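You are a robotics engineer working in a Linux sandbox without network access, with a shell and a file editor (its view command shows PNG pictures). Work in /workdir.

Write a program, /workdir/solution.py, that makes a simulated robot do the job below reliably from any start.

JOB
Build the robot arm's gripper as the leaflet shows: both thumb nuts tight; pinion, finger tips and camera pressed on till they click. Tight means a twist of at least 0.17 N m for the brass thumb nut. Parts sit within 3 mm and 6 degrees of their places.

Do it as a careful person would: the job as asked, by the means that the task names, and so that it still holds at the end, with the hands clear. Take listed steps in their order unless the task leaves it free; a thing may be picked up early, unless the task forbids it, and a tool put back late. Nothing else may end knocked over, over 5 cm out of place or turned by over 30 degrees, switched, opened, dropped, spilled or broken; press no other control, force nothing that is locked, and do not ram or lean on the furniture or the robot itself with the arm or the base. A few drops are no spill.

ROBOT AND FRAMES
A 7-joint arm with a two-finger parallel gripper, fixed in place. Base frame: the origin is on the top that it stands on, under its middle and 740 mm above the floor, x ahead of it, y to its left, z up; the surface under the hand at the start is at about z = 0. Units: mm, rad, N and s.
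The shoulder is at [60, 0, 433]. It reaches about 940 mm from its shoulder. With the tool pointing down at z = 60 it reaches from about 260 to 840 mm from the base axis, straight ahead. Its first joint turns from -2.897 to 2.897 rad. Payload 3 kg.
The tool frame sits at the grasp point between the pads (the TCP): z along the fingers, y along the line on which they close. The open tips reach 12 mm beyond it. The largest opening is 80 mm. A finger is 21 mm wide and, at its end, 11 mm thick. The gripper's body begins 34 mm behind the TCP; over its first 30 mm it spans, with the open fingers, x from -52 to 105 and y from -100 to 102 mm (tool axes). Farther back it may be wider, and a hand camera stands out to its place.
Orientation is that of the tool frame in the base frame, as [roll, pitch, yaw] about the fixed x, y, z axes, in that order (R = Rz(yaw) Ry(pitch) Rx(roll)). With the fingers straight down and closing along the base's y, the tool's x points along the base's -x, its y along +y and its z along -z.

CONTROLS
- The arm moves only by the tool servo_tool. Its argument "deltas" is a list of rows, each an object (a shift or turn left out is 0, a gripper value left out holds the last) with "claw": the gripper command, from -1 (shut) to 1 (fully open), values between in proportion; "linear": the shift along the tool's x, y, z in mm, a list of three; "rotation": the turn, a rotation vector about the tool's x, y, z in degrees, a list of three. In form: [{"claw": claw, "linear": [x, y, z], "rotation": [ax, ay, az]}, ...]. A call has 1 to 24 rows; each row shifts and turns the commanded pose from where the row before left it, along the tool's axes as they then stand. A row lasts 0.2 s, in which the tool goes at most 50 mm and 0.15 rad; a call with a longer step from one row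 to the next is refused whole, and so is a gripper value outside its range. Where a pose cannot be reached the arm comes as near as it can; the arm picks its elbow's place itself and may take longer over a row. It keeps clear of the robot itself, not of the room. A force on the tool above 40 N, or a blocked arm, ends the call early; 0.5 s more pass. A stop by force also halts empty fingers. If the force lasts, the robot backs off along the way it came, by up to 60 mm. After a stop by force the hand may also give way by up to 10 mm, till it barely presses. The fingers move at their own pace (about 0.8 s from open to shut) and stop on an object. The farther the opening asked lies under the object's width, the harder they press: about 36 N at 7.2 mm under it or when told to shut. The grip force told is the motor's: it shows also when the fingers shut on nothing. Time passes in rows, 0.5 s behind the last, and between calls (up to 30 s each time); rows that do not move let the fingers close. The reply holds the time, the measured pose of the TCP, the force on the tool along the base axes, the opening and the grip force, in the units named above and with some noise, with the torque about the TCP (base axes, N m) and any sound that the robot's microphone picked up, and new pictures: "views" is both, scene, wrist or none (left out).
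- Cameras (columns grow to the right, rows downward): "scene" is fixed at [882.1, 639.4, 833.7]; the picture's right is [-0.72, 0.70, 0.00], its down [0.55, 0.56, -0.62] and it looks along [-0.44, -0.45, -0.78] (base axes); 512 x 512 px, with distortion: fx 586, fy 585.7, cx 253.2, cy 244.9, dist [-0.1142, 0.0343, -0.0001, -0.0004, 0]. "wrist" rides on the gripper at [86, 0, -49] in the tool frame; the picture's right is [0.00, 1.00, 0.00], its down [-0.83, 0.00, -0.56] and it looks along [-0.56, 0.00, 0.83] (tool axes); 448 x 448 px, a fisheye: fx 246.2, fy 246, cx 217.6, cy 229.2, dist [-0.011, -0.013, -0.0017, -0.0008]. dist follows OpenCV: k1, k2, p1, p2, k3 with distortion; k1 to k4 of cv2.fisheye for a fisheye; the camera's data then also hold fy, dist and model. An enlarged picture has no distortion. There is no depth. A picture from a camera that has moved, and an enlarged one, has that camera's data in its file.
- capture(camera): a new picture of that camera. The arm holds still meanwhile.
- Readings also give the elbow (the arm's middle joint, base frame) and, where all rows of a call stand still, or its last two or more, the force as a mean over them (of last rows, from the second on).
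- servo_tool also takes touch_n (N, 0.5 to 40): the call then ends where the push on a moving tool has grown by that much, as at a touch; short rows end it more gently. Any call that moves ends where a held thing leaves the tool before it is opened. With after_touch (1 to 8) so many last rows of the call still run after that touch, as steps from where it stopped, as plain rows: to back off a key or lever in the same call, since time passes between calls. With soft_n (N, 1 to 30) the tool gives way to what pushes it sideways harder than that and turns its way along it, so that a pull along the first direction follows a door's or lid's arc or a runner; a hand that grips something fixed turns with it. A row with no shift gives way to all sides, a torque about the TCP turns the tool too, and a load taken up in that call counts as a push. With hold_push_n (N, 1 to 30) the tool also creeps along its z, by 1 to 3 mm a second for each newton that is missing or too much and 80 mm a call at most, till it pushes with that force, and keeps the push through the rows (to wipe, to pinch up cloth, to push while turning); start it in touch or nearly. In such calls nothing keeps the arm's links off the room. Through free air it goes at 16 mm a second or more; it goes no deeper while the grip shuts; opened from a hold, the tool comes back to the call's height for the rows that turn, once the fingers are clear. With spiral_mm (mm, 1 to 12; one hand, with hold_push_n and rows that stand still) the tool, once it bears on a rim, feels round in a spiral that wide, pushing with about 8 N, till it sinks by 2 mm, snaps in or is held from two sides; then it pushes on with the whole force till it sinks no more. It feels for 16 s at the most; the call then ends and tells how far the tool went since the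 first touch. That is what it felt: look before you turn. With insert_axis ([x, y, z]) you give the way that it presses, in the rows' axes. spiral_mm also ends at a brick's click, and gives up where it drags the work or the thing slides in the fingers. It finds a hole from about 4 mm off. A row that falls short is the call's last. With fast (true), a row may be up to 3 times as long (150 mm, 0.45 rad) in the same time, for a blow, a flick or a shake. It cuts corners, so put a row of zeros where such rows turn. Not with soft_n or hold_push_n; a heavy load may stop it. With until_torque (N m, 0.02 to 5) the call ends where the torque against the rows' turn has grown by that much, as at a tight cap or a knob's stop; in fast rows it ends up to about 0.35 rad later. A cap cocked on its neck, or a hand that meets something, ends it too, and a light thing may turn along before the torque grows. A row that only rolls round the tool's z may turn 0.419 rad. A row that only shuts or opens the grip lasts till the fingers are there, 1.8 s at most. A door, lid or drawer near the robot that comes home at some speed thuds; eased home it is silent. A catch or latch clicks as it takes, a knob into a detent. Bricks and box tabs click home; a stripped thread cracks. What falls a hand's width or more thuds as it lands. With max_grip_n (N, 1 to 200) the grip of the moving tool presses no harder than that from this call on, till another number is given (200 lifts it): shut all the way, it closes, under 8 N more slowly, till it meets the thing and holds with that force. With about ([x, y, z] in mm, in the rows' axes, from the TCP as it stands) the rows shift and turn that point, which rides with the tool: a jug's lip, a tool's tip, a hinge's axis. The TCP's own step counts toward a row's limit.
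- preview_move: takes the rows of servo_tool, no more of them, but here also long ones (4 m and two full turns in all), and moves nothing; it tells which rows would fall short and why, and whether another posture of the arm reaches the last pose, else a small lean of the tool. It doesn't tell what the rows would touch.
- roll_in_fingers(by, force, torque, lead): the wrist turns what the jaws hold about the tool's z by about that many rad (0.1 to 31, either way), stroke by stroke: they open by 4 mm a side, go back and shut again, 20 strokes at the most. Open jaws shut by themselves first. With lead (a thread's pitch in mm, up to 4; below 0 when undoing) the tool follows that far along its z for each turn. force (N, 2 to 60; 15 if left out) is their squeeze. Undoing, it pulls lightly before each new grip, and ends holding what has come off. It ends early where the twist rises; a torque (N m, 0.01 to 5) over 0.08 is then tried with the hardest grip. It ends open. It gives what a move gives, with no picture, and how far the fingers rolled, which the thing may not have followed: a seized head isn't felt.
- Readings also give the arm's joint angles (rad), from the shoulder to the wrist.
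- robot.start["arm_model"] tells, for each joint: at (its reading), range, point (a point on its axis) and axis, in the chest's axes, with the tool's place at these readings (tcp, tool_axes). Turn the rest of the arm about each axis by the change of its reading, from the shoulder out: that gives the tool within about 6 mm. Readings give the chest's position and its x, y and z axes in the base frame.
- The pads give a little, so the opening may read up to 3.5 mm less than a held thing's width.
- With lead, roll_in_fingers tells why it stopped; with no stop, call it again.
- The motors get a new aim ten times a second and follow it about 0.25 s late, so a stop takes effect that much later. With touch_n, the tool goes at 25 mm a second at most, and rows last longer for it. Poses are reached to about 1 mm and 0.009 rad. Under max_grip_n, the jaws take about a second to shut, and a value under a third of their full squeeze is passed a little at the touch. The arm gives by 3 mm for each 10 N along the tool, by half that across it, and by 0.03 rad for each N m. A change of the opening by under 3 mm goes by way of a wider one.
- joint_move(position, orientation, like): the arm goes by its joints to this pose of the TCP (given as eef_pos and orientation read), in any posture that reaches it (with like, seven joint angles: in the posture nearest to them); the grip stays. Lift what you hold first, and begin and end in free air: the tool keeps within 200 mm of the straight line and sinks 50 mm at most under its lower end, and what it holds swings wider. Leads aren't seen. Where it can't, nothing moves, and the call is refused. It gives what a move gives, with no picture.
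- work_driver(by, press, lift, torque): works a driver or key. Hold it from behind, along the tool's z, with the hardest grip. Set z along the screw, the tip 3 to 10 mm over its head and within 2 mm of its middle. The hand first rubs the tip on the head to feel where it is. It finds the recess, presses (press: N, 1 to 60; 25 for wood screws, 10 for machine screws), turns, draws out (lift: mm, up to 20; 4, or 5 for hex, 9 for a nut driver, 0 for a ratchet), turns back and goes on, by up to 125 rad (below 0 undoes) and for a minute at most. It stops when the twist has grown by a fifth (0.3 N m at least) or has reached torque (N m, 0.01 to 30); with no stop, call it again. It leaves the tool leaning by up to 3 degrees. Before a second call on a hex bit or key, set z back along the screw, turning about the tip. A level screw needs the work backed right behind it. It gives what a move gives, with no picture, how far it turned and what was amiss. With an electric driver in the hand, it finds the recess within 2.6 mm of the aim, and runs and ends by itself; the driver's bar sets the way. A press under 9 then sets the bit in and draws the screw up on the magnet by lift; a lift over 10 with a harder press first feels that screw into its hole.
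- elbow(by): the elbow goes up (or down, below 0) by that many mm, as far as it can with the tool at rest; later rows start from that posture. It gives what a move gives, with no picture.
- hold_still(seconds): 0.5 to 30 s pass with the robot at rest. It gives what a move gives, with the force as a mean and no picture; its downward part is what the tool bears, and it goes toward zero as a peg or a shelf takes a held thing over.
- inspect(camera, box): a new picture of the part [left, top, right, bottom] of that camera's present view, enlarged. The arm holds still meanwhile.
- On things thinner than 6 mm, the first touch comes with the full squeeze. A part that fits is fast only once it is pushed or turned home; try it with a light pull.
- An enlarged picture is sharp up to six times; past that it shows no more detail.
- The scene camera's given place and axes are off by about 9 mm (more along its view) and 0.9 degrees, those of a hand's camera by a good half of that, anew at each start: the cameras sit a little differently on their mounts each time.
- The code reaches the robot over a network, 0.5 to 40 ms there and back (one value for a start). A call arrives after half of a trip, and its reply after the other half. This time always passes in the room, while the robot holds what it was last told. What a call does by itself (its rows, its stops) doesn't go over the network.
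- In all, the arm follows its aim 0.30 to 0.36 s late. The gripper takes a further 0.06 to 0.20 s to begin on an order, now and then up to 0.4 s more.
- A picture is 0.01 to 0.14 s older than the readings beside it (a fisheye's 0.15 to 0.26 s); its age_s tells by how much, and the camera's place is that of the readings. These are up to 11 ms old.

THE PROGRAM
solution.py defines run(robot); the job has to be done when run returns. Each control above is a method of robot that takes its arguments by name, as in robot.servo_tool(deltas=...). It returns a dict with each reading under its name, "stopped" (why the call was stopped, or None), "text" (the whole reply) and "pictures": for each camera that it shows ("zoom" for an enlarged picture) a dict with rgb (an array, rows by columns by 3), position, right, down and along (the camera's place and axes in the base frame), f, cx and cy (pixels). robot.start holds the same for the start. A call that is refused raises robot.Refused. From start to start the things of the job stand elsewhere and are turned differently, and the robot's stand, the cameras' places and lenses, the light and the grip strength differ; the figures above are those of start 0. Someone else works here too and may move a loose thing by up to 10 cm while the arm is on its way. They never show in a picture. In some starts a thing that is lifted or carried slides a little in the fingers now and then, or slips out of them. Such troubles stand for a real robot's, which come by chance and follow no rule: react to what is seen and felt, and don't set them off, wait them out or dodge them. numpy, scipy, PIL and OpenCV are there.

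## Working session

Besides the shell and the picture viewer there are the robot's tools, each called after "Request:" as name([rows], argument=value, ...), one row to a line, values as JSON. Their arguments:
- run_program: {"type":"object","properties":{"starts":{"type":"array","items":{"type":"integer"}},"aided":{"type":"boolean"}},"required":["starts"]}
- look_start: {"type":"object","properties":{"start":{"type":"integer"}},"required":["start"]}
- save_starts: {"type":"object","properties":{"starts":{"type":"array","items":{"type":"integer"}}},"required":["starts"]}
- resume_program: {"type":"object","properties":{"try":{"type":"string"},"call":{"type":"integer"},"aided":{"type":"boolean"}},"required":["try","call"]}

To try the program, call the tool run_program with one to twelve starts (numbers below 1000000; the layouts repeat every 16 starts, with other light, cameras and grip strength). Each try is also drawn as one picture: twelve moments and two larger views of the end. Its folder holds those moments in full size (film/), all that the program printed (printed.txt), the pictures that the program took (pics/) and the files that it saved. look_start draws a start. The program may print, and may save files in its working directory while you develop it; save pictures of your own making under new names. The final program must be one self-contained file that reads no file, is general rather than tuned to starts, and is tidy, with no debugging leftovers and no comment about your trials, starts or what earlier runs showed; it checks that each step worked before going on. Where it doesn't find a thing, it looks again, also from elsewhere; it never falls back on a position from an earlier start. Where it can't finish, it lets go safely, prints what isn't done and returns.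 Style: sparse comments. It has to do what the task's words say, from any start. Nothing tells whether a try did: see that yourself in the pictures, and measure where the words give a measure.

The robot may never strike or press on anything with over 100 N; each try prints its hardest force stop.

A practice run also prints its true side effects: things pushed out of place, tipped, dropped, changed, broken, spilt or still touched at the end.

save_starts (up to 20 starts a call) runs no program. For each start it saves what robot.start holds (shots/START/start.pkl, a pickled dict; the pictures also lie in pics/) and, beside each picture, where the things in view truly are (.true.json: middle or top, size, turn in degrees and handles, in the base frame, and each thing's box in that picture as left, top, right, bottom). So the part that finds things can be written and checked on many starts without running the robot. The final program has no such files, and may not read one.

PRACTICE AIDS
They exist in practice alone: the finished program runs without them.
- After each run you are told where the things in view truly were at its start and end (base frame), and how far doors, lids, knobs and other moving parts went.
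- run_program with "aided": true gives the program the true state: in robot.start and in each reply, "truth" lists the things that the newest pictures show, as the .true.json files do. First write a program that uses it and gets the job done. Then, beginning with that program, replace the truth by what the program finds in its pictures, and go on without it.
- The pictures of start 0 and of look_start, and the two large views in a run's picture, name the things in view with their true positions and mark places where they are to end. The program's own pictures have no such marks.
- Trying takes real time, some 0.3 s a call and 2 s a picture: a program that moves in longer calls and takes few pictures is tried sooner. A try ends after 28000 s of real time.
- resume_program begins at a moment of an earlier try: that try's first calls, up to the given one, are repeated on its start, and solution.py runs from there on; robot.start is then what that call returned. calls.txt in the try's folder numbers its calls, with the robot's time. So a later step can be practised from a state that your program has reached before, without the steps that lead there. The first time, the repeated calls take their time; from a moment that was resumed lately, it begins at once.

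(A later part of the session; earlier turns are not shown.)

```bash
cd /workdir; cat dev/arm.py dev/plan.py
```

```text
# ---------------------------------------------------------------- the arm's shape and reach

SHOULDER = np.array([60.0, 0.0, 433.0])
GIVE = 0.3  # mm per N along the tool


def down(yaw):
    c, s = np.cos(yaw), np.sin(yaw)
    return np.array([[c, s, 0], [s, -c, 0], [0, 0, -1.0]])


def backed(T, by):
    return shifted(T, -by * T[:3, 2])


def raised(T, height):
    return shifted(T, UP * max(height - T[2, 3], 0))


def lean_of(T):
    axis = np.cross(-UP, T[:3, 2])
    return unit(axis) * np.arctan2(np.linalg.norm(axis), -T[2, 2])


def bearing(place):
    return np.arctan2(place[1] - SHOULDER[1], place[0] - SHOULDER[0])


def wrist_turn(T):
    """How far the hand is turned on the arm, counted so that its blind sector is never crossed."""
    return wrap(yaw_of(turn(-lean_of(T)) @ T[:3, :3]) - np.pi - bearing(T[:3, 3]) - 0.785) + 0.785


def wrist_of(T):
    flange = T[:3, 3] - 207 * T[:3, 2]
    inward = np.cross(T[:3, 2], np.cross(SHOULDER - flange, T[:3, 2]))
    return flange + 88 * unit(inward)


def in_reach(T):
    wrist = wrist_of(T)
    span = np.linalg.norm(wrist - SHOULDER)
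    if not (228 < span < 708 and -1.9 < wrist_turn(T) < 3.45):
        return False
    slope = np.arccos((wrist - SHOULDER)[2] / span) + np.arccos((span ** 2 + 392.8 ** 2 - 326.6 ** 2) / (2 * span * 392.8)) + 0.212
    inward, _, along = T[:3, 2] @ turn((0, 0, bearing(wrist))) @ turn((0, slope, 0))
    return inward > 0 or along > np.cos(0.5)


# The hand in the tool frame, as blocks (x0, x1, y0, y1, front) that reach back for good.
HAND_BODY = np.array([(-35, 35, -104, 104, -28), (-55, 0, -24, 24, -42.5), (-45, 0, -60, 60, -40), (-46, 0, -78, 78, -45),
                      (-52, 0, -72, 72, -52), (79, 103, -15, 15, -46), (0, 103, -15, 15, -57), (-55, 55, -45, 45, -95)])


def hand_blocks(opening):
    h = opening / 2
    fingers = [(-10.5, 10.5, *sorted((side * h, side * (h + thick))), front)
               for side in (-1, 1) for thick, front in ((11.5, 12), (23, -3.5), (28, -19.5))]
    return np.vstack([fingers, HAND_BODY])


def corners_of(blocks):
    return np.array([(x, y, front) for x0, x1, y0, y1, front in blocks for x in (x0, x1) for y in (y0, y1)])


def hand_solids(opening):
    """What shows of the hand in its own camera."""
    h = opening / 2
    fingers = [Solid([(x, side * y, z) for x in (-10.5, 10.5) for y, z in section])
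               for side in (-1, 1) for section in (((h, 12), (h + 11.5, 12), (h, -9), (h + 12, -9)),
                                                   ((h + 7, -3), (h + 13, -3), (h + 12, -34), (h + 27, -34), (h + 27, -20)))]
    return [*fingers, box(-32, 32, -102, 102, -100, -33)]


def line_between(A, B, step):
    """Poses on the straight way from A to B, one to a row."""
    shift, spin = (B - A)[:3, 3], rotation_between(A, B)
    rows = int(max(np.linalg.norm(shift) / step, np.linalg.norm(spin) / 0.13)) + 1
    return [frame(A[:3, 3] + u * shift, turn(u * spin) @ A[:3, :3]) for u in np.arange(1, rows + 1) / rows]


def lines_through(corners, step):
    return [T for A, B in zip(corners, corners[1:]) if not np.allclose(A, B) for T in line_between(A, B, step)]


def rows_through(start, poses):
    steps = [inverse(A) @ B for A, B in zip([start, *poses], poses)]
    return [{'linear': D[:3, 3].tolist(), 'rotation': Rotation.from_matrix(D[:3, :3]).as_rotvec(degrees=True).tolist()}
            for D in steps]


class Chain:
    """The arm's joints."""

    def __init__(self, start):
        model = start['arm_model']
        chest = frame(start['chest position'], np.array(start['chest axes']).T)
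        self.zero, self.limits = np.array(model['at']), np.array(model['range']).T
        self.points, self.axes = apply(chest, model['point']), np.array(model['axis']) @ chest[:3, :3].T
        self.tool = chest @ frame(model['tcp'], np.array(model['tool_axes']).T)

    def forward(self, angles):
        T, axes, points = np.eye(4), [], []
        for point, axis, R in zip(self.points, self.axes, turn(self.axes * (angles - self.zero)[:, None])):
            axes.append(T[:3, :3] @ axis)
            points.append(apply(T, point))
            T = T @ frame(point - R @ point, R)
        return T @ self.tool, np.array(axes), np.array(points)

    def posture(self, T):
        """Joint angles for the pose, with the elbow up and the forearm untwisted; None if out of reach."""
        angles = np.array([bearing(wrist_of(T)), 0.4, 0, 2.2, 0, 0.5, -wrist_turn(T)])
        freedom = np.diag([1, 1, 0.3, 1, 0.3, 1, 1])
        for _ in range(60):
            now, axes, points = self.forward(angles)
            miss = np.r_[(T - now)[:3, 3] / 300, rotation_between(now, T)]
            if np.linalg.norm(miss) < 1e-3:
                return angles
            J = np.vstack([np.cross(axes, now[:3, 3] - points).T / 300, axes.T])
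            step = freedom @ J.T @ np.linalg.solve(J @ freedom @ J.T + 0.002 * np.eye(6), miss)
            angles = np.clip(angles + step / max(np.abs(step).max() / 0.3, 1), self.limits[0] + 0.04, self.limits[1] - 0.04)
        return None


# ---------------------------------------------------------------- driving the arm

class Arm:
    def __init__(self, robot):
        self.robot = robot
        self.chain = Chain(robot.start)
        self.clicked = False
        self.note(robot.start)
        self.aim = self.pose.copy()
        self.lens = View(robot.start['pictures']['wrist'])
        self.mount = inverse(self.pose) @ self.lens.pose
        self.at_rest = True

    def note(self, reply):
        self.reply = reply
        self.pose = frame(reply['eef_pos'], Rotation.from_euler('xyz', reply['orientation']).as_matrix())
        self.angles = np.array(reply['joint angles'])
        self.width = reply['grip_width']
        self.force = np.array(reply.get('mean force', reply['contact_force']))
        self.twist = reply['moment'][2]
        for sound in re.findall(r'\b(snap|click|pop)\b', ' '.join(re.findall(r'heard:.*', reply['text']))):
            self.clicked = sound != 'pop'
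        self.bumped = 'passed its limit' in (reply.get('stopped') or '')

    def follow(self, poses, **options):
        """Runs through the poses; False if the call was cut short."""
        rows = rows_through(self.aim, poses)
        self.at_rest = False
        for first in range(0, len(rows), 24):
            self.note(self.robot.servo_tool(deltas=rows[first:first + 24], **options))
            if self.reply['stopped'] or 'commanded pose' in self.reply['text']:
                self.aim = self.pose.copy()
                return False
        self.aim = poses[-1] if np.linalg.norm((poses[-1] - self.pose)[:3, 3]) < 15 else self.pose.copy()
        return True

    def move(self, T, step=45.0, rest=0, **options):
        done = self.follow(line_between(self.aim, T, step) + [T] * rest, **options)
        self.at_rest = done and rest > 1
        return done

    def along(self, corners):
        """Goes in straight lines through the corners."""
        poses = lines_through(corners, 30)
        return not poses or self.follow(poses)

    def swing(self, T, angles):
        """Goes to T by the joints; False if that is refused or cut short."""
        try:
            self.note(self.robot.joint_move(position=T[:3, 3].tolist(), like=angles.tolist(),
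                                            orientation=Rotation.from_matrix(T[:3, :3]).as_euler('xyz').tolist()))
        except self.robot.Refused:
            return False
        self.at_rest = False
        self.aim = self.pose.copy() if self.reply['stopped'] else T
        return not self.reply['stopped']

    def spin(self, to, place):
        """Turns the last joint alone to that angle, ending with the TCP at place."""
        angles = np.r_[self.angles[:6], to]
        return self.swing(frame(place, down(yaw_of(self.pose) + self.angles[6] - to)), angles)

    def press(self, force, rows=6, **options):
        self.follow([self.aim] * rows, hold_push_n=force, **options)
        self.aim = backed(self.pose, -GIVE * abs(self.force[2]))

    def ease_off(self):
        """Takes the push off what the hand bears on, without pulling at it."""
        self.follow([self.aim] * 2)
        self.move(shifted(self.aim, GIVE * (self.force[2] - 1) * UP))
        self.aim[2, 3] = self.pose[2, 3]

    def settle(self, T, within=0.4):
        """Goes to T and takes out what the arm misses it by."""
        self.move(T, 20, rest=2)
        for _ in range(3):
            miss, askew = (T - self.pose)[:3, 3], rotation_between(self.pose, T)
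            if np.hypot(*miss[:2]) < within and np.linalg.norm(askew) < 0.012:
                break
            self.move(frame(self.aim[:3, 3] + 0.7 * miss, turn(0.6 * askew) @ self.aim[:3, :3]), rest=2)

    def grip(self, opening, force=200):
        self.note(self.robot.servo_tool(deltas=[{'claw': float(np.clip(opening / 40 - 1, -1, 1))}], max_grip_n=force))

    def pixel_of(self, points, T):
        self.lens.pose = T @ self.mount
        return self.lens.project(points)

    def look(self, point, half):
        """An enlarged picture that spans `half` mm to each side of the point."""
        if not self.at_rest:
            self.note(self.robot.hold_still(seconds=0.5))
            self.at_rest = True
        centre = self.pixel_of(point, self.pose)[0]
        reach = max(np.arctan2(half, np.linalg.norm(point - self.lens.pose[:3, 3])) * self.lens.focal[0], 30)
        if reach > 125:
            view = View(self.robot.capture(camera='wrist')['pictures']['wrist'])
        else:
            centre = np.clip(centre, reach, len(self.lens.rgb) - reach)
            box = [int(v) for v in (*(centre - reach), *(centre + reach))]
            view = View(self.robot.inspect(camera='wrist', box=box)['pictures']['zoom'])
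        view.tool, view.pose = self.pose.copy(), self.pose @ self.mount
        view.hand = [(solid, view.tool) for solid in hand_solids(self.width)]
        return view


# ---------------------------------------------------------------- what stands about

class Room:
    def __init__(self):
        self.housing = None
        self.fixed = [Thing('stand', np.eye(4))]
        self.fitted = []
        self.loose = []
        self.bare = np.zeros(GROUND.shape[:2], bool)

    def things(self, without=None):
        return [thing for thing in self.fixed + self.fitted + self.loose if thing is not without]

    def points(self, without=None):
        return np.concatenate([thing.points for thing in self.things(without)])

    def forget(self, part):
        self.loose = [other for other in self.loose if other is not part]

    def blocks(self):
        return [block for thing in self.fixed + self.fitted if thing.kind != 'wall' for block in thing.blocks]

    def holds(self, part):
        """Whether the part lies within the work space round the housing."""
        wall = self.fixed[-1]
        return np.linalg.norm(part.middle - self.housing.middle) < 560 and apply(inverse(wall.pose), part.middle)[1] > -150


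def clearance(T, blocks, points, most=15.0):
    """How far the hand at T, and the forearm, stay from the points and, but for the finger ends, from the table."""
    least = min(most, apply(T, corners_of(blocks[blocks[:, 4] < 12]))[:, 2].min())
    local = (points - T[:3, 3]) @ T[:3, :3]
    local = local[(np.abs(local[:, 0] - 20) < 90 + most) & (np.abs(local[:, 1]) < 104 + most) & (local[:, 2] < blocks[:, 4].max() + most)]
    for x0, x1, y0, y1, front in blocks:
        x, y, z = local[local[:, 2] < front + least].T
        if len(x):
            gaps = np.maximum([np.abs(x - (x0 + x1) / 2) - (x1 - x0) / 2, np.abs(y - (y0 + y1) / 2) - (y1 - y0) / 2, z - front], 0)
            least = min(least, np.sqrt((gaps ** 2).sum(0).min()))
    wrist = wrist_of(T)
    high = points[points[:, 2] > wrist[2] - 90]
    for joint, radius in ((wrist, 72), (0.8 * wrist + 0.2 * SHOULDER, 72), (T[:3, 3] - 207 * T[:3, 2], 60)):
        least = min(least, np.linalg.norm(high - joint, axis=1).min(initial=np.inf) - radius)
    return least


def way_up(T, height, room_at, toward):
    """The corners of a clear way from T to that height, giving way toward a pose where it must; T alone if there is none."""
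    least = min(10.0, room_at(T) - 1.5)
    outward, across, _ = turn((0, 0, bearing(T[:3, 3]))).T
    moves = [*[(12 * way, np.eye(3)) for way in (UP, -T[:3, 2], outward, -outward, across, -across)],
             *[(0, turn(way)) for way in (0.08 * across, -0.08 * across, 0.15 * UP, -0.15 * UP)]]
    queue, visited = [(0, (), [T])], set()
    while queue and len(visited) < 1000:
        _, taken, poses = heappop(queue)
        P = poses[-1]
        cell = (*np.round((P - T)[:3, 3] / 8), *np.round(rotation_between(T, P) * 15))
        if cell not in visited and (not taken or in_reach(P) and room_at(P) > least):
            if P[2, 3] >= height:
                return [pose for pose, before, after in zip(poses, (-1, *taken), (*taken, -2)) if before != after]
            for k, (shift, spin) in enumerate(moves):
                Q = frame(P[:3, 3] + shift, spin @ P[:3, :3])
                left = (height - Q[2, 3]) / 4 + np.linalg.norm((toward - Q)[:2, 3]) / 7
                heappush(queue, (len(taken) + left, (*taken, k), [*poses, Q]))
        visited.add(cell)
    return [T]


# ---------------------------------------------------------------- choosing a grip

class Grip:
    """A way to hold a part: the hand's pose on it as it comes in, and once the fingers have turned it square."""

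    def __init__(self, kind, pose, square):
        self.kind, self.pose, self.square = kind, pose, square

    @cached_property
    def width(self):
        return self.breadth(self.square)

    @cached_property
    def span(self):
        return self.breadth(self.pose)

    @cached_property
    def depth(self):
        """How far the fingers reach down the part's sides."""
        x, y, z = apply(inverse(self.pose), SURFACES[self.kind]).T
        return 12 - z[(np.abs(x) < 25) & (np.abs(y) < 25)].min(initial=12)

    def breadth(self, pose):
        x, y, z = apply(inverse(pose), SURFACES[self.kind]).T
        return 2 * np.abs(y[(np.abs(x) < 11) & (z < 12.5) & (np.abs(y) < 32)]).max(initial=0)


def upright_grip(kind, x, y, floor, yaw, lean=0.0, off=0.0, skew=0.0):
    """A grip over (x, y) of a standing part, with the finger ends at height `floor`.

    The hand may lean about its closing line, stand off along the pads, and come in askew.
    """
    hand = frame((off, 0, floor + 5 * np.cos(lean) + 10.5 * abs(np.sin(lean))), down(0) @ turn((0, lean, 0)))
    return Grip(kind, *[backed(flat(x, y, 0, a) @ hand, 7) for a in (yaw + skew, yaw)])


def round_about(x, y, floor, count=4, first=0.0):
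    return [(x, y, floor, first + k * 2 * np.pi / count) for k in range(count)]


HOLDS = {
    'servo': round_about(-18, 0, 30.5, 2),
    'pinion': round_about(0, 0, 2.2, 16, np.pi / 16),
    'jaw': round_about(0, 0, 26.5),
    'bridge': round_about(0, 0, 6),
    'nut': round_about(0, 0, 3, 24),
    'tip': round_about(0, 0, 7) + round_about(0, 0, 14),
    'camera': round_about(0, 0, 10) + round_about(0, 0, 14.5),
}
# Holds that do for moving a part aside, each list with its handicap.
SPARE_HOLDS = {
    'servo': [(0, round_about(-10, 0, 22, 2) + round_about(-10, 0, 30.5, 2))],
    'pinion': [(0, HOLDS['pinion']), (0.3, round_about(0, 0, 7, 16, np.pi / 16))],
    'jaw': [(0, HOLDS['jaw']), (0.2, round_about(-35, 22.5, 10, 2)), (0.5, round_about(-62, 22.5, 12, 2))],
    'bridge': [(0, HOLDS['bridge']), *[(handicap, round_about(0, side * y, 0.8, 2, np.pi / 2))
                                       for handicap, y in ((0.8, 32), (1.0, 42), (1.3, 48), (1.5, 52)) for side in (1, -1)]],
    'nut': [(0, round_about(0, 0, 4, 12)), (0.15, round_about(0, 0, 8, 12))],
    'tip': [(0, round_about(0, 0, 7)), (0.1, round_about(0, 0, 14))],
    'camera': [(0, round_about(0, 0, 8)), (0.1, round_about(0, 0, 14))],
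}
GRIPS = {kind: [upright_grip(kind, *hold) for hold in holds] for kind, holds in HOLDS.items()}


def room_to_grip(part, grip, points):
    """The opening to come in with, and the room that it leaves."""
    T = part.pose @ grip.pose
    if in_reach(T) and clearance(T, HAND_BODY, points, 2) > 1.2 and grip.width > 0 and in_reach(backed(T, grip.depth + 20)):
        for gap in (14, 8):
            blocks = hand_blocks(grip.span + gap)
            room = clearance(T, blocks, points, 8)
            if room > (3 if gap > 8 else 1.2) and clearance(T, blocks, part.points, 2) > 1:
                return grip.span + gap, room - (gap < 14)
    return 0, 0


def fitting_grips(points, part, seat, wrist=0.0):
    """Grips with room where the part lies and at its seat, best first: (grip, opening, seat as turned)."""
    seats = [seat @ flat(0, 0, 0, k * 2 * np.pi / SYMMETRY[part.kind]) for k in range(SYMMETRY[part.kind])]
    options, at_seat = [], {}
    for grip in GRIPS[part.kind]:
        opening, space = room_to_grip(part, grip, points)
        for turned in seats if space > 0 else ():
            T, P = part.pose @ grip.pose, turned @ grip.pose
            key = (*np.round(P[:3, 0], 2), round(P[2, 3]), round(grip.width))
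            if key not in at_seat:
                at_seat[key] = clearance(P, hand_blocks(grip.width + 6), points, 6) if in_reach(P) else 0
            if at_seat[key] > 1:
                effort = abs(wrist_turn(T) - wrist) + abs(wrist_turn(P) - wrist_turn(T))
                options.append((0.3 * effort + 0.3 * grip.pose[2, 3] - space - at_seat[key], len(options), grip, opening, turned))
    return [option[2:] for option in sorted(options)]


def shifting_grips(points, part, worst=np.inf):
    """Grips that do for moving the part elsewhere, the least awkward first: (grip, opening)."""
    skews = (0,) if part.kind in ('nut', 'pinion') else (0, -0.15, 0.15, -0.3, 0.3, -0.5, 0.5, -0.7, 0.7)
    ways = [(handicap + 0.8 * abs(lean) + 0.06 * abs(off) + 2.5 * abs(skew), hold, lean, off, skew)
            for handicap, holds in SPARE_HOLDS[part.kind] for hold in holds
            for off, skew in (product((0, -4, 4, -7, 7), skews) if hold[2] > 1 else product([0], skews[:3]))
            for lean in (0, -0.1, 0.1, -0.2, 0.2, -0.35, 0.35, -0.5, 0.5, 0.65, 0.76, 0.83, 0.88)]
    options = []
    for awkward, hold, lean, off, skew in sorted(ways, key=lambda way: way[0]):
        while options and options[0][0] + 0.1 < awkward:
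            yield heappop(options)[2:]
        if awkward > worst:
            break
        grip = upright_grip(part.kind, *hold, lean, off, skew)
        grip.note = (hold[:3], lean, off, skew)
        opening, space = room_to_grip(part, grip, points)
        if space > 0:
            strain = max(abs(np.linalg.norm(wrist_of(part.pose @ grip.pose) - SHOULDER) - 472) - 218, 0)
            heappush(options, (awkward + 0.02 * strain + 3 / (space + 0.5) - 0.35, id(grip), grip, opening))
    yield from (option[2:] for option in sorted(options))


def pinches(kind, axes):
    """Where a hand with these axes gets a fair hold on the part: (its pose there, the pads' contact, width)."""
    local = SURFACES[kind] @ axes
    low, high = local.min(0), local.max(0)
    for x, z in product(np.arange(low[0] - 4, high[0] + 4, 2.5), np.arange(low[2] - 8, high[2] - 5, 2)):
        across, along = np.abs(local[:, 0] - x), local[:, 2] - z
        between, pads = local[(across < 12.5) & (along < 13.5)], local[(across < 10) & (along < 11.5) & (along > -8)]
        if len(pads) > 8 and between[:, 2].min() - z > -25:
            left, right = between[:, 1].min(), between[:, 1].max()
            sides = [pads[np.abs(pads[:, 1] - y) < 1][:, ::2] for y in (left, right)]
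            contact = min(map(len, sides))
            if contact > 3 and right - left < 56 and np.linalg.norm(sides[0].mean(0) - sides[1].mean(0)) < 5:
                yield frame(axes @ (x, (left + right) / 2, z), axes), contact, right - left


def righting_grips(points, part, top=UP):
    """Grips that turn a toppled part toward upright, best first: (grip, opening, how it is then put down)."""
    up, shape = part.pose[2, :3], SURFACES[part.kind]
    round_part = part.kind in ('nut', 'pinion') and abs(up[2]) < 0.98
    lines = np.array([unit(np.cross(UP, up))] if round_part else np.eye(3)[:2])
    leans = np.arange(-0.55, 0.91, 0.05)
    hands = down(0) @ turn(np.outer(leans, (0, 1, 0)))
    corners = corners_of(hand_blocks(50))
    lowest = (hands[:, 2] @ corners.T).min(1)
    ways = []
    for line in (line for line in (*lines, *-lines) if abs(line @ up) < 0.6):
        ahead = unit(np.cross(up, line))
        level = turn(-ahead * np.arcsin(line @ up))
        for lean in leans[1::2]:
            axes = np.c_[ahead, line, np.cross(ahead, line)] @ turn((0, lean, 0))
            tilts = np.arccos(np.clip(hands[:, 2] @ axes.T @ top, -1, 1))
            for square, contact, width in pinches(part.kind, axes):
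                depths = (hands[:, 2] @ apply(inverse(square), shape).T).min(1)
                costs = np.where(lowest > depths + 1.5, np.maximum(tilts, 0.1) + 0.1 * np.abs(leans), np.inf)
                k = np.argmin(costs)
                cost = costs[k] + 0.1 * abs(lean) + 2 / contact + 0.002 * np.linalg.norm(square[:3, 3] - shape.mean(0))
                lie = frame((0, 0, -depths[k]), hands[k]) @ inverse(square)
                poses = [square] if abs(line @ up) < 0.05 else [square, frame(square[:3, 3], level @ axes)]
                for extra, pose in enumerate(poses):
                    if cost < 4 and apply(part.pose @ pose, corners_of(hand_blocks(width + 14)))[:, 2].min() > 1.5:
                        ways.append((cost + extra * abs(line @ up), len(ways), Grip(part.kind, pose, square), lie))
    chosen = []
    for cost, _, grip, lie in sorted(ways):
        if all(np.linalg.norm(rotation_between(grip.pose, other.pose)) > 0.15 for other, _, _ in chosen):
            opening, space = room_to_grip(part, grip, points)
            if space > 0:
                grip.note = (round(cost, 2), 'lean', np.linalg.norm(lean_of(part.pose @ grip.pose)).round(2), 'left', np.arccos(min(lie[2, :3] @ top, 1)).round(2))
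                chosen.append((grip, opening, flat(0, 0, 0, yaw_of(part.pose @ grip.pose)) @ lie))
                yield chosen[-1]


def free_places(room, part, grip, seat, lie=None):
    """Poses on bare table where the part can be put down from this grip: as in lie, or else ready to be fitted."""
    points, ready = room.points(without=part), lie is None
    lie = flat(0, 0, 0, yaw_of(part.pose)) if ready else lie
    lie = shifted(lie, Thing(part.kind, lie).middle * (-1, -1, 0))
    bare = cv2.distanceTransform(room.bare.astype(np.uint8), cv2.DIST_L2, 5) * CELL
    places = GROUND[::5, ::5][bare[::5, ::5] > 35]
    out = np.linalg.norm(places[:, :2] - SHOULDER[:2], axis=1)
    places = places[(out > 300) & (out < 660) & (np.linalg.norm(places[:, :2] - room.housing.pose[:2, 3], axis=1) > 150)]
    others = cKDTree(points[:, :2])
    effort = (np.linalg.norm(places - part.middle, axis=1) + 0.5 * np.linalg.norm(places - seat[:3, 3], axis=1)
              - 3 * np.minimum(others.query(places[:, :2])[0], 60 + part.radius))
    start = wrist_turn(part.pose @ grip.square)
    for place in places[np.argsort(effort)][:150]:
        for spin in (0, 0.5, -0.5, 1, -1, 1.6, -1.6, 2.3, -2.3, 3.1):
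            there = Thing(part.kind, flat(*place, spin) @ lie)
            foot = there.points[::10, :2]
            T = there.pose @ grip.square
            if (sample(bare, foot[None] / CELL + len(bare) / 2).min() > 25 and others.query(foot)[0].min() > 25
                    and in_reach(T) and in_reach(backed(T, 80)) and in_reach(raised(T, 100)) and abs(wrist_turn(T) - start) < 3.5
                    and clearance(T, hand_blocks(grip.width + 14), points) > (2.5 if ready else 1)
                    and (not ready or fitting_grips(points, there, seat))):
                yield there.pose
                break
```

```bash
cd /workdir; cat dev/job0.py dev/debug.py
```

```text
# ---------------------------------------------------------------- getting about and looking

RANGE_BIAS = 0.6  # mm by which the housing's outline reads too far


class GiveUp(Exception):
    pass


class Scout:
    """Moves the hand about the room and keeps track of where things are."""

    def __init__(self, robot):
        self.robot = robot
        self.arm = Arm(robot)
        self.room = Room()
        self.table = None
        self.held = self.grip = None
        self.doubted = []
        self.upset = set()

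    def empty_handed(self):
        return self.arm.width < self.grip.width - 4.5

    def gauge(self):
        """A function that tells how much room the hand and its load have at a pose."""
        blocks, points = hand_blocks(self.arm.width), self.room.points()
        if not self.held:
            return lambda T: clearance(T, blocks, points)
        load, tree = self.held.points[::3], cKDTree(points)
        return lambda T: min(clearance(T, blocks, points), apply(T, load)[:, 2].min(),
                             tree.query(apply(T, load), distance_upper_bound=20)[0].min() - 2)

    def travel(self, goal):
        """Goes to goal by the lowest clear way; False if there is none."""
        arm, room_at = self.arm, self.gauge()
        if room_at(goal) < 1:
            return False

        def is_clear(first, last):
            shares = np.linspace(0, 1, int(np.abs(last - first) @ (50, 50, 30, 30, 15, 20, 8)) + 3)[1:]
            return all(room_at(arm.chain.forward(first + u * (last - first))[0]) > 9 for u in shares)

        near = np.linalg.norm((goal - arm.aim)[:2, 3]) < 40
        for height in (0 if near else 110, 130, 160, 200, 85, 260, 330):
            leave, arrive = way_up(arm.aim, height, room_at, goal), way_up(goal, height, room_at, arm.aim)
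            first = arm.angles if np.allclose(leave[-1], arm.aim) else arm.chain.posture(leave[-1])
            last = arm.chain.posture(arrive[-1])
            if first is not None and last is not None and is_clear(first, last):
                if arm.along(leave) and is_clear(arm.angles, last) and arm.swing(arrive[-1], last) and arm.along(arrive[::-1]):
                    return True
                if arm.bumped:
                    raise GiveUp('the hand met something on its way')
                if self.held and self.empty_handed():
                    break
        return False

    def viewpoints(self, target, height, slants, suits):
        """Poses from which the camera sees the target, the handiest first."""
        turns = np.r_[wrist_turn(self.arm.aim), np.linspace(-1.57, 3.14, 7)]
        options = []
        for slant in slants:
            for side in np.arange(8 if slant else 1) * np.pi / 4:
                eye = target + height * np.array([np.tan(slant) * np.cos(side), np.tan(slant) * np.sin(side), 1])
                if not suits(unit(target - eye)):
                    continue
                for wrist, lean in product(turns, (0, -0.45) if slant > 0.6 else (0,)):
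                    axes = down(wrist + np.pi + bearing(eye)) @ turn((0, lean, 0))
                    T = frame(eye - axes @ self.arm.mount[:3, 3], axes)
                    column, row = self.arm.pixel_of(target, T)[0]
                    if 130 < column < 310 and 60 < row < 230 and in_reach(T):
                        effort = np.linalg.norm((T - self.arm.aim)[:3, 3]) + 90 * abs(wrist_turn(T) - turns[0])
                        options.append((effort + 500 * slant + abs(column - 218), len(options), eye, T))
        return [(eye, T) for _, _, eye, T in sorted(options)]

    def go_and_look(self, target, half, height, slants=(0, 0.3, 0.55, 0.75, 0.9), suits=lambda way: True, part=None):
        """A picture of the target from the best place that the hand can get to, or None."""
        options = self.viewpoints(target, height, slants, suits)
        if part:
            options.sort(key=lambda option: round(5 * behind(option[0], part.points[::20], self.room.blocks()).mean()))
        room_at = self.gauge()
        free = (T for _, T in options if room_at(T) > 10)
        for T in islice(free, 8):
            if self.travel(T):
                return self.arm.look(target, half)
        return None

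    def take_stock(self):
        """Finds housing and leaflet in the scene camera, then measures them and the loose parts with the hand's."""
        scene = View(self.robot.start['pictures']['scene'])
        for swing in (0.6, -1.2, 0.6, None):
            table = table_tint(scene)
            rough = None if table is None else find_housing(scene, table)
            leaflet = rough and find_leaflet(scene, table, rough)
            if leaflet:
                break
            if swing is None:
                raise GiveUp('the housing and the leaflet were not found')
            about = frame(SHOULDER) @ flat(0, 0, 0, swing) @ frame(-SHOULDER)
            self.arm.move(raised(self.arm.aim, 340))
            self.arm.move(about @ self.arm.aim, rest=2)
            scene = View(self.robot.capture(camera='scene')['pictures']['scene'])
        rough = refine(scene, rough, reaches=(4, 3, 2, 2))
        self.room.fixed += [rough, leaflet]
        self.calibrate(rough)
        rough.pose = rough.pose @ flat(0, 0, 0, np.pi * (rough.pose[:3, 0] @ self.room.housing.pose[:3, 0] < 0))
        error = self.room.housing.pose @ inverse(rough.pose)
        housing, leaflet.pose = self.room.housing, error @ leaflet.pose
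        back = apply(inverse(housing.pose), leaflet.pose[:3, 3])[1]
        wall = Thing('wall', housing.pose @ flat(0, back, 0, np.pi * (back > 0)))
        self.room.fixed[1:] = [housing, Thing('peg', housing.pose), leaflet, wall]
        views = self.survey()
        leaflet.pose = refine_leaflet(views, self.table, leaflet)
        say('leaflet', apply(leaflet.pose @ inverse(LEAFLET_LEAN), (0, -96.5, 0)).round(), np.degrees(yaw_of(leaflet.pose)).round(1))

    def calibrate(self, rough):
        """Fits the housing's place and the camera's mount together, from all round."""
        arm, place = self.arm, rough.pose[:3, 3]
        first = self.go_and_look(place + 30 * UP, 200, 250)
        self.table = first and table_tint(first)
        housing = self.table is not None and find_housing(first, self.table)
        if not housing:
            raise GiveUp('the hand camera does not find the housing')
        ends = [refine(first, Thing('housing', housing.pose @ flat(0, 0, 0, a))) for a in (0, np.pi)]
        housing = min(ends, key=lambda h: sample(first.ink('light'), first.project(apply(h.pose, (*PEG, 46)))[None])[0, 0])
        place, views = housing.pose[:3, 3], [first]
        stations = [(-1.5, -40, 0, 150, 0), (-1.5, 50, 50, 140, 0), (0, -20, -50, 140, 0), (0, -10, 0, 150, 0.3),
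                    (1.6, -30, 0, 150, 0), (3.0, 10, 40, 140, -0.3), (3.0, -50, -30, 150, 0)]
        for wrist, back, side, height, tilt in stations if wrist_turn(arm.aim) < 0.8 else stations[::-1]:
            axes = down(wrist + np.pi + bearing(place))
            if self.travel(frame(place + axes @ (back, side, -height), axes @ turn((0, tilt, 0)))):
                views.append(arm.look(place + 30 * UP, 90))
        mount = arm.mount

        def scene(x):
            for view in views:
                view.pose = view.tool @ mount @ frame(x[4:7], turn(x[7:]))
            return [showing(view, 'housing', flat(*x[:4])) for view in views]

        start = np.r_[place[:2], 0, yaw_of(housing.pose), np.zeros(6)]
        spread = (8, 8, 0.5, 0.05, 6, 6, 10, 0.015, 0.015, 0.015)
        DEBUG(views=views, housing=housing, mount=mount)
        x, matched, _ = fit_edges(scene, start, spread, (50, 35, 25, 16, 10, 6, 4, 3, 3))
        say('calibration', x.round(3), matched)
        if matched < 0.6:
            raise GiveUp('the housing could not be measured')
        self.room.housing = Thing('housing', flat(*x[:4]))
        arm.mount = frame((0, 0, RANGE_BIAS)) @ mount @ frame(x[4:7], turn(x[7:]))

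    def note_parts(self, view):
        """Replaces what is known of the loose parts in view by what the picture shows."""
        table = table_tint(view)
        self.table = self.table if table is None else table
        hiding = self.room.blocks() + view.hand
        seen = spot(view, self.table, hiding)
        self.room.bare |= ground_map(view, colour_masks(view, self.table)['table']) > 0.5
        DEBUG(survey=view, fixed=self.room.fixed + self.room.fitted, parts=seen)

        def grade(part):
            """How well the picture shows a part at that place."""
            pixels = view.project(part.points[::20])
            inside = ((pixels > 5) & (pixels < len(view.rgb) - 5)).all(1).mean()
            way = view.pose[:3, 3] - part.middle
            return (inside * (1 - behind(view.pose[:3, 3], part.points[::20], hiding).mean())) ** 3 * view.focal[0] * way[2] / (way @ way)

        for part in seen:
            part.grade = grade(part)
        kept = [old for old in self.room.loose if grade(old) < max(0.6 * old.grade, 0.2)]
        fresh = [new for new in seen if new.grade > 0.2 and self.room.holds(new) and not any(new.overlaps(old) for old in kept)]
        self.room.loose = kept + fresh
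        return fresh

    def survey(self, wanted=None, turn_by=0.0):
        """Pictures of the table on both sides of the housing; with a kind, only till one is seen."""
        views = []
        for out in (1, 0, -1):
            towards = turn((0, 0, turn_by)) @ self.room.housing.pose[:3, 0] * out
            view = self.go_and_look(self.room.housing.pose[:3, 3] + 260 * towards, 300, 290,
                                    (0.3, 0.55) if out else (0, 0.3), lambda way: way @ towards >= 0)
            views += [view] if view else []
            if view and any(part.kind == wanted for part in self.note_parts(view)):
                break
        return views

    def look_closer(self, part, needed=0.8):
        """The part as measured from close by, or None if it does not stand there."""
        view = self.go_and_look(part.middle, 100, 230, part=part)
        self.room.forget(part)
        seen = [new for new in (self.note_parts(view) if view else ()) if new.kind == part.kind]
        for new in sorted(seen, key=lambda p: np.linalg.norm(p.middle - part.middle)):
            fitted = refine(view, new, self.room.blocks())
            say('located', part.kind, fitted.middle[:2].round(1), round(np.degrees(yaw_of(fitted.pose))), round(new.score, 2), round(fitted.score, 2))
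            if fitted.score > (0.6 if part.kind in ('servo', 'bridge', 'nut') else needed):
                new.pose = (fitted.overturned if socket_shown(view, fitted.overturned) > 0.5 else fitted).pose
                return new
        return None

    def examine(self, part):
        """The part as measured from several sides, however it lies, or None if it is not there."""
        place, views = part.middle, []
        for _ in range(3):
            ways = [unit(place - view.pose[:3, 3]) for view in views]
            view = self.go_and_look(place, 85, 160, (0.55, 0.75, 0.3), lambda way: all(way @ other < 0.78 for other in ways), part)
            views += [view] if view else []
        self.room.loose = [other for other in self.room.loose if other.kind != part.kind or np.linalg.norm(other.middle - place) > 30]
        DEBUG(examine=views, part=part, others=self.room.things(), table=self.table, truth=list(TRUTH))
        found = len(views) > 1 and find_lying(views, self.table, part.kind, place, self.room.things())
        if not found:
            say('examined', part.kind, 'nothing', len(views))
            return None
        say('examined', part.kind, found.middle.round(1), 'up', found.pose[:3, 2].round(2), 'low', found.points[:, 2].min().round(1), round(found.score, 2), len(views), near_truth(found.middle))
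        self.room.loose = [other for other in self.room.loose if not other.overlaps(found)] + [found]
        return found

    def measure(self, part):
        first, second = (self.examine, self.look_closer) if part.kind in self.upset else (self.look_closer, self.examine)
        return first(part) or second(part) or self.look_closer(part, 0.65)

    def promise(self, part):
        doubts = sum(part.kind == other.kind and part.overlaps(other) for other in self.doubted)
        return part.score - np.linalg.norm(part.middle - self.room.housing.middle) / 1000 - 0.7 * doubts

    def locate(self, kind):
        """A loose part of the kind, measured from close by."""
        for turn_by in (0, 0.5, -0.5, 1.57, None):
            for _ in range(4):
                known = [part for part in self.room.loose if part.kind == kind and self.promise(part) > -1]
                if known:
                    guess = max(known, key=self.promise)
                    part = self.measure(guess)
                    if part:
                        return part
                    self.doubted.append(guess)
            if turn_by is not None:
                self.survey(kind, turn_by)
        part = self.examine(Thing(kind, shifted(self.room.housing.pose, RIM * UP)))
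        if not part:
            raise GiveUp(f'no loose {kind} was found')
        return part


import pickle, time
np.set_printoptions(suppress=True, linewidth=200, precision=3)
LOG = []
def DEBUG(**k):
    for v in k.get('views', []): v.inks = {}
    def plain(v):
        if isinstance(v, View): return dict(picture=v.picture, pose=v.pose.copy(), tool=getattr(v, 'tool', None), width=getattr(v, 'width', None))
        if isinstance(v, Thing): return (v.kind, v.pose.copy(), v.score)
        if isinstance(v, (list, tuple)): return [plain(u) for u in v]
        return v
    with open('log.pkl', 'ab') as f: pickle.dump({n: plain(v) for n, v in k.items()}, f)
_look = Arm.look
def look(self, *a):
    v = _look(self, *a); v.width = self.width; return v
Arm.look = look
class Spy:
    def __init__(s, robot): s.r = robot; s.n = 0
    def __getattr__(s, name):
        f = getattr(s.r, name)
        if name in ('start', 'Refused'): return f
        def call(**k):
            r = f(**k); s.n += 1
            with open('spy.txt', 'a') as o:
                keep = [l for l in r['text'].split('\n') if not l.startswith(('chest', 'elbow'))]
                o.write(f"{s.n} {name} {({a: b for a, b in k.items() if a != 'deltas'})} rows={len(k.get('deltas', []))} | " + ' | '.join(keep) + '\n')
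            if r.get('truth'): TRUTH[:] = r['truth']
            return r
        return call
TRUTH = []

def say(*a):
    with open('say.txt', 'a') as f: print(*a, file=f)
_print = print
def print(*a, **k):
    _print(*a, **k)
    if not k: say('!!', *a)

def near_truth(place):
    t = sorted(TRUTH, key=lambda t: np.linalg.norm(np.array(t['centre']) - place))[:1]
    return [(t[0]['name'].split()[-1], t[0]['centre'], t[0]['yaw'], t[0].get('tilt'))] if t else []

def true_in_hand(self):
    """True middle of the held part minus the believed one, in the tool frame."""
    m = apply(self.arm.pose, self.held.middle)
    t = sorted(TRUTH, key=lambda t: np.linalg.norm(np.array(t['centre']) - m))[:1]
    return t and ('true', ((np.array(t[0]['centre']) - m) @ self.arm.pose[:3, :3]).round(1), t[0].get('tilt'))

def true_on_housing(self, part):
    return [(apply(inverse(self.room.housing.pose), t['centre']).round(1), t['yaw'], t['tilt']) for t in TRUTH if np.linalg.norm(np.array(t['centre']) - part.middle) < 8][:1]

def _say(self, tag):
    r = self.arm.reply
    extra = [l[:50] for l in r['text'].split('\n') if l.startswith(('heard', 'stopped', 'spiral', 'felt'))]
    say(tag, r['time'], apply(inverse(self.room.housing.pose), self.arm.pose[:3, 3]).round(1), 'F', self.arm.force.round(1), 'w', r['grip_width'], *extra)
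Scout.say = _say
```

```bash
cd /workdir; cat dev/job1.py dev/spy_run.py dev/exp_mast.py
```

```text
# ---------------------------------------------------------------- taking up and setting down

class Astray(Exception):
    """A part is not where, or not held how, it was taken to be."""


class Handler(Scout):
    def __init__(self, robot):
        super().__init__(robot)
        self.first_sight = None
        self.failed_grips = []

    def pick(self, part, grip, opening):
        """Takes the part up; False if the hand cannot get to it."""
        arm = self.arm
        if any(np.allclose(part.pose @ grip.pose, T, atol=(0.1, 0.1, 0.1, 3)) for T in self.failed_grips):
            return False
        arm.grip(opening)
        if not self.travel(backed(part.pose @ grip.pose, grip.depth + 20)):
            return False
        self.confirm(part)
        T = part.pose @ grip.pose
        if arm.move(backed(T, grip.depth + 5), 5, touch_n=6):
            arm.settle(backed(T, grip.depth + 5))
            arm.move(T, 5, touch_n=5)
        self.say('down')
        if np.linalg.norm((arm.pose - T)[:3, 3]) < 4:
            arm.grip(0)
        if not grip.width - 4 < arm.width < max(grip.width, grip.span) + 1.5:
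            self.say('missed')
            arm.grip(opening)
            arm.move(backed(T, grip.depth + 20), 15)
            self.upset.add(part.kind)
            self.failed_grips.append(T)
            raise Astray(f'the fingers did not close on the {part.kind}')
        self.room.forget(part)
        self.size_up(part, grip)
        arm.move(shifted(backed(arm.aim, 15), 5 * UP), 10)
        self.check_hold()
        return True

    def confirm(self, part):
        """A last look at the part before the fingers go down on it."""
        view, hiding = self.arm.look(part.middle, part.radius + 12), self.room.blocks()
        if behind(view.pose[:3, 3], part.points[::10], hiding).mean() < 0.6:
            now = refine(view, part, hiding, (20, 12, 8, 5, 3, 3))
            DEBUG(close=view, part=now)
            say('close', (now.middle - part.middle)[:2].round(1), rotation_between(part.pose, now.pose)[2].round(3), round(now.score, 2))
            if now.score < (0.5 if part.upright else 0.3) or np.linalg.norm(now.middle - part.middle) > 4:
                raise Astray(f'the {part.kind} is not where it was seen')
            part.pose = now.pose

    def size_up(self, part, grip):
        """Works out how the part sits in the fingers, which have centred it and turned it square."""
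        arm = self.arm
        miss = inverse(arm.pose) @ part.pose @ grip.pose
        pitch = turn(rotation_between(np.eye(4), miss) * (0, 1, 0))
        self.grip, self.held = grip, Thing(part.kind, frame(miss[:3, 3] * (1, 0, 1), pitch) @ inverse(grip.square))
        if grip not in GRIPS[part.kind]:
            return
        view = self.look_at_held()
        seen = find_held(view, self.held, (3, 0.5, 0.1, 0.001, 0.001, 0.03))
        DEBUG(inhand=view, held=self.held, seen=seen, truth=list(TRUTH))
        say('held', (self.held.pose @ grip.square)[:3, 3].round(1), (seen.pose @ inverse(self.held.pose))[:3, 3].round(1), round(seen.score, 2), 'w', arm.width, round(grip.width, 1), true_in_hand(self))
        pushed = (seen.pose @ inverse(self.held.pose))[0, 3]
        if seen.score > 0.5 and abs(pushed) > 1.3:
            self.held.pose[0, 3] += pushed
        self.first_sight = find_held(view, self.held, (3, 0.5, 3, 0.01, 0.08, 0.02))

    def look_at_held(self):
        view = self.arm.look(apply(self.arm.pose, self.held.middle), self.held.radius + 10)
        alike = [thing for thing in self.room.things() if thing.kind == self.held.kind and view.depth(thing.points).min() > 20]
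        view.hand += [(solid, thing.pose) for thing in alike for solid in SOLIDS[thing.kind]]
        return view

    def note_sliding(self):
        """Looks whether the part has slid in the fingers; False if its pose there is no longer known."""
        view = self.look_at_held()
        slide, matched = find_slide(view, self.first_sight)
        moved = np.linalg.norm(apply(slide, self.held.points) - self.held.points, axis=1).max()
        DEBUG(inhand=view, held=self.first_sight, slide=slide, truth=list(TRUTH))
        say('slide', slide[:3, 3].round(1), rotation_between(np.eye(4), slide).round(3), round(moved, 1), round(self.first_sight.score, 2), round(matched, 2), true_in_hand(self), 'SLID' if moved > 1.2 or matched < 0.35 else '')
        if moved > 1.2:
            self.held.pose, self.first_sight.pose = slide @ self.held.pose, slide @ self.first_sight.pose
        return matched > 0.35

    def check_hold(self):
        if self.empty_handed():
            self.say('DROPPED')
            kind, place = self.held.kind, apply(self.arm.pose, self.held.middle)
            self.held = None
            points = self.room.points()
            floor = points[np.linalg.norm((points - place)[:, :2], axis=1) < 8, 2].max(initial=0)
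            self.expect(Thing(kind, shifted(turned_poses(kind, place)[0], floor * UP)))
            raise Astray(f'the {kind} slipped out of the fingers')

    def expect(self, part):
        """Notes a part that may have tumbled, to be looked for first and with care."""
        part.score = 2.0
        self.room.loose.append(part)
        self.upset.add(part.kind)

    def carry(self, where, height):
        """Brings the held part to that height over its place; False if there is no way."""
        reached = self.travel(shifted(where @ inverse(self.held.pose), height * UP))
        self.check_hold()
        return reached

    def put_aside(self, seat, lie=None):
        """Sets the held part down on bare table."""
        arm, part = self.arm, Thing(self.held.kind, self.arm.pose @ self.held.pose)
        places = islice(free_places(self.room, part, self.grip, seat, lie), 4)
        there = next((there for there in places if self.carry(there, 25)), None)
        if there is None:
            raise GiveUp(f'there is no place to set the {part.kind} down')
        arm.move(shifted(there @ inverse(self.held.pose), -8 * UP), 4, touch_n=3)
        self.say('set down')
        self.check_hold()
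        arm.ease_off()
        arm.grip(self.grip.width + 12)
        self.held, part.pose = None, there
        if lie is None:
            self.room.loose.append(part)
        else:
            self.expect(part)
        arm.move(backed(arm.aim, self.grip.depth + 20), 15)

    def shift(self, part, seat):
        """Moves an awkwardly placed part to where it can be gripped for fitting, or turns a toppled one toward upright."""
        points = self.room.points(without=part)
        ways = ((*way, None) for way in shifting_grips(points, part)) if part.upright else righting_grips(points, part)
        for grip, opening, lie in islice(ways, 15):
            say('shift', part.kind, grip.note)
            if next(free_places(self.room, part, grip, seat, lie), None) is not None and self.pick(part, grip, opening):
                return self.put_aside(seat, lie)
        self.doubted.append(part)
        raise Astray(f'the hand cannot get at the {part.kind}')


# ---------------------------------------------------------------- the job

class Step:
    """A part's place on the housing, and how far above it the part first meets its guide."""

    def __init__(self, name, kind, place, entry):
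        self.name, self.kind, self.seat, self.entry = name, kind, flat(*place), entry


STEPS = [
    Step('servo', 'servo', (0, 0, 7, 0), 28),
    Step('pinion', 'pinion', (0, 0, 46.6, 0), 7),
    *[Step(f'jaw {k + 1}', 'jaw', (side * JAW_POST, 0, DECK, k * np.pi), 23.5) for k, side in enumerate((1, -1))],
    Step('bridge plate', 'bridge', (0, 0, POST_TOP, 0), 15.5),
    *[Step(f'thumb nut {k + 1}', 'nut', (0, y, POST_TOP + 4, 0), 11.5) for k, y in enumerate(STUDS)],
    *[Step(f'finger tip {k + 1}', 'tip', (side * JAW_POST, 0, DECK + 43.8, 0), 13.5) for k, side in enumerate((1, -1))],
    Step('camera', 'camera', (*PEG, DECK, 0), 12),
]
CLICKING = ('pinion', 'tip', 'camera')
PITCH = 1.0  # mm a turn
TIGHT = 0.17  # N m


class Builder(Handler):
    def __init__(self, robot):
        super().__init__(robot)
        self.shortfalls = []

    def build(self):
        self.take_stock()
        say([(p.kind[:3], *p.middle[:2].round().astype(int).tolist()) for p in self.room.loose])
        self.clear_surroundings()
        for step in STEPS:
            self.fit(step)

    def seat_of(self, step):
        return self.room.housing.pose @ step.seat

    def clear_surroundings(self):
        """Moves parts off the housing that the growing assembly would shut in."""
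        housing = self.room.housing
        for index, step in {step.kind: (index, step) for index, step in enumerate(STEPS)}.values():
            points = np.concatenate([housing.points, *[Thing(s.kind, self.seat_of(s)).points for s in STEPS[:index]]])
            for part in [p for p in self.room.loose if p.kind == step.kind and np.linalg.norm(p.middle - housing.middle) < 160]:
                if index and not any(shifting_grips(points, part, 0.7)):
                    try:
                        part = self.measure(part)
                        if part:
                            self.shift(part, self.seat_of(step))
                    except Astray as trouble:
                        print(f'Making room: {trouble}.')

    def fit(self, step):
        seat = self.seat_of(step)
        say('==', step.name, self.arm.reply['time'])
        for _ in range(14):
            try:
                if self.held:
                    self.put_aside(seat)
                part = self.locate(step.kind)
                grips = fitting_grips(self.room.points(without=part), part, seat, wrist_turn(self.arm.aim)) if part.upright else []
                for grip, opening, turned in grips[:3]:
                    if self.pick(part, grip, opening):
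                        return self.install(step, turned)
                self.shift(part, seat)
            except Astray as trouble:
                print(f'{step.name.capitalize()}: {trouble}.')
        raise GiveUp(f'the {step.name} could not be fitted')

    def install(self, step, seat):
        arm, room = self.arm, self.room
        if step.kind == 'nut':
            seat = seat @ flat(0, 0, 0, 2.8 - wrist_turn(seat @ inverse(self.held.pose)))
        top = max(thing.points[:, 2].max() for thing in (room.housing, *room.fitted))
        if not self.carry(seat, top + 14 - seat[2, 3]):
            raise Astray('the hand cannot bring it to its place')
        if not any(self.insert(step, seat) for _ in range(3)):
            self.upset.add(step.kind)
            raise Astray('it does not go in')
        home, self.held = seat @ inverse(self.held.pose), None
        if step.kind == 'nut':
            self.screw_down(step, np.r_[seat[:2, 3], home[2, 3]])
        arm.grip(self.grip.width + 6)
        arm.move(raised(arm.aim, top + 45), 15)
        part = Thing(step.kind, seat)
        if step.kind in CLICKING and not arm.clicked:
            self.expect(part)
            raise Astray('its catch has let go')
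        if not self.is_seated(part):
            self.upset.add(step.kind)
            raise Astray('it is not seen in its place')
        room.fitted.append(part)

    def insert(self, step, seat):
        """Lowers the held part onto its guide and presses it home; False, with the part lifted off, if it sticks."""
        arm = self.arm
        arm.move(shifted(seat @ inverse(self.held.pose), (step.entry + 8) * UP), 15, rest=2, touch_n=8)
        self.check_hold()
        known = self.note_sliding()
        P = seat @ inverse(self.held.pose)
        if not known or np.linalg.norm(lean_of(P)) > 0.12 or clearance(P, hand_blocks(self.grip.width + 6), self.room.points()) < 0.3:
            raise Astray('it has slid in the fingers')
        over = shifted(P, (step.entry + 4) * UP)
        arm.settle(over)
        arm.clicked = False
        arm.move(shifted(P, -1.5 * UP), 3, touch_n=4)
        self.say('in')
        self.check_hold()
        arm.press(5)
        self.say(f'pressed, left {(arm.pose - P)[2, 3]:.1f}')
        if (arm.pose - P)[2, 3] > step.entry - 2.5 and step.kind != 'pinion':
            arm.press(10, spiral_mm=3)
            self.say(f'SPIRAL, left {(arm.pose - P)[2, 3]:.1f}')
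        if step.kind != 'nut' and not arm.clicked and (arm.pose - P)[2, 3] > 1.5:
            arm.press(10, rows=12)
            self.say(f'pressed 10, left {(arm.pose - P)[2, 3]:.1f}')
        left = (arm.pose - P)[2, 3]
        arm.ease_off()
        self.check_hold()
        if self.click_home(P) if step.kind in CLICKING else left < (step.entry - 2.5 if step.kind == 'nut' else 2):
            return True
        arm.move(raised(arm.aim, over[2, 3] + 4), 5, touch_n=15)
        return False

    def click_home(self, P):
        """Pushes the held part home briskly, a few times if need be, till its catch is heard to take."""
        arm = self.arm
        for _ in range(5):
            if arm.clicked or (arm.pose - P)[2, 3] > 3:
                break
            arm.move(shifted(arm.aim, 4.5 * UP), 3, rest=2)
            arm.move(shifted(arm.aim, -7.5 * UP), 3, rest=2)
            self.say('brisk')
            arm.ease_off()
        return arm.clicked

    def screw_down(self, step, home):
        """Runs the nut down, stroke by stroke, with a light grip that slips once it bears; then tightens it."""
        arm = self.arm
        first, last = arm.chain.limits[:, 6] + (0.3, -0.25)
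        place, peaks = np.r_[home[:2], arm.pose[2, 3]], []
        for _ in range(20):
            arm.grip(0, 10)
            if self.empty_handed():
                self.upset.add(step.kind)
                raise Astray('it has left its stud')
            place[2] = max(place[2] - PITCH * (last - arm.angles[6]) / (2 * np.pi), home[2])
            arm.spin(last, place)
            bears = arm.twist > 0.06 and place[2] < home[2] + 2
            self.say(f'stroke {arm.twist:.2f}')
            arm.grip(self.grip.width + 6)
            arm.spin(first, place)
            if bears or place[2] == home[2]:
                peaks.append(self.tighten(place))
                if peaks[-1] > TIGHT + 0.015:
                    return
                if sum(peak > 0.12 for peak in peaks) > 2:
                    self.shortfalls.append(f'The {step.name} is tight only to about {max(peaks):.2f} N m.')
                    return
        raise GiveUp(f'the {step.name} does not run down')

    def tighten(self, place):
        """Turns on with a firm grip till the nut is well tight or the fingers slip; the highest twist felt."""
        arm, twists, peak = self.arm, [], 0.0
        arm.grip(0, 32)
        while len(twists) < (24 if peak > 0.08 else 10) and peak < TIGHT + 0.07:
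            arm.spin(arm.angles[6] + 0.06, place)
            twists.append(arm.twist)
            peak = max(peak, sum(twists[-3:]) / 3)
        self.say(f'tight {peak:.3f} {arm.reply["grasp_force"]} {twists}')
        arm.grip(self.grip.width + 6)
        return peak

    def is_seated(self, part):
        """Whether the part shows in its place: at a glance, or else from several sides."""
        view = self.arm.look(part.middle, part.radius + 15)
        seen = refine(view, part, [block for thing in self.room.fitted for block in thing.blocks], (12, 8, 5, 3, 3))
        DEBUG(after=view, fixed=[seen])
        say('seated', (seen.middle - part.middle)[:2].round(1), rotation_between(part.pose, seen.pose)[2].round(3), round(seen.score, 2), true_on_housing(self, part))
        if part.kind == 'nut' or seen.score > 0.4 and np.linalg.norm(seen.middle - part.middle) < 3.5:
            return True
        self.room.loose.append(part)
        seen = self.examine(part)
        if seen and seen.upright and np.linalg.norm(seen.middle - part.middle) < 3.5:
            self.room.forget(seen)
            return True
        return False

    def withdraw(self):
        """Sets down what is still held and takes the hand clear of the work."""
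        arm = self.arm
        if self.held:
            with suppress(GiveUp, Astray):
                self.put_aside(self.seat_of(STEPS[len(self.room.fitted)]))
        if self.held:
            arm.move(shifted(arm.aim, -arm.pose[2, 3] * UP), 5, touch_n=3)
            arm.grip(self.grip.width + 12)
            self.held = None
            arm.move(backed(arm.aim, 40), 5, touch_n=10)
        with suppress(GiveUp):
            if not self.travel(raised(arm.aim, 220)):
                arm.move(backed(arm.aim, 40), 5, touch_n=10)


def run(robot):
    builder = Builder(robot)
    try:
        builder.build()
    except (GiveUp, robot.Refused) as why:
        print(f'Stopped: {why}.')
    builder.withdraw()
    left = [step.name for step in STEPS[len(builder.room.fitted):]]
    if left:
        builder.shortfalls.append(f'Not fitted: {", ".join(left)}.')
    print(' '.join(builder.shortfalls) or 'The gripper is built.')


_run = run
def run(robot):
    _run(Spy(robot))


def run(robot):
    robot = Spy(robot)
    b = Builder(robot); arm = b.arm
    print(robot.start['arm_model'].keys(), [k for k in robot.start])
    arm.move(raised(arm.aim, 420))
    for place, lean, wrist in (((330, 430, 500), 0.9, 0.0), ((120, 560, 500), 0.9, 0.0), ((330, 430, 650), 1.2, 0.0), ((450, 200, 600), 1.1, 0.3)):
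        T = frame(place, down(wrist + bearing(place)) @ turn((0, lean, 0)))
        a = arm.chain.posture(T)
        print(place, a)
        try:
            arm.note(robot.joint_move(position=list(map(float, place)), orientation=Rotation.from_matrix(T[:3, :3]).as_euler('xyz').tolist()))
        except robot.Refused as e:
            print('refused', e); continue
        robot.hold_still(seconds=0.5)
        robot.capture(camera='wrist')
    r = robot.preview_move(deltas=[{'linear': [0, 0, 10]}])
    print(r['text'], [k for k in r])
```

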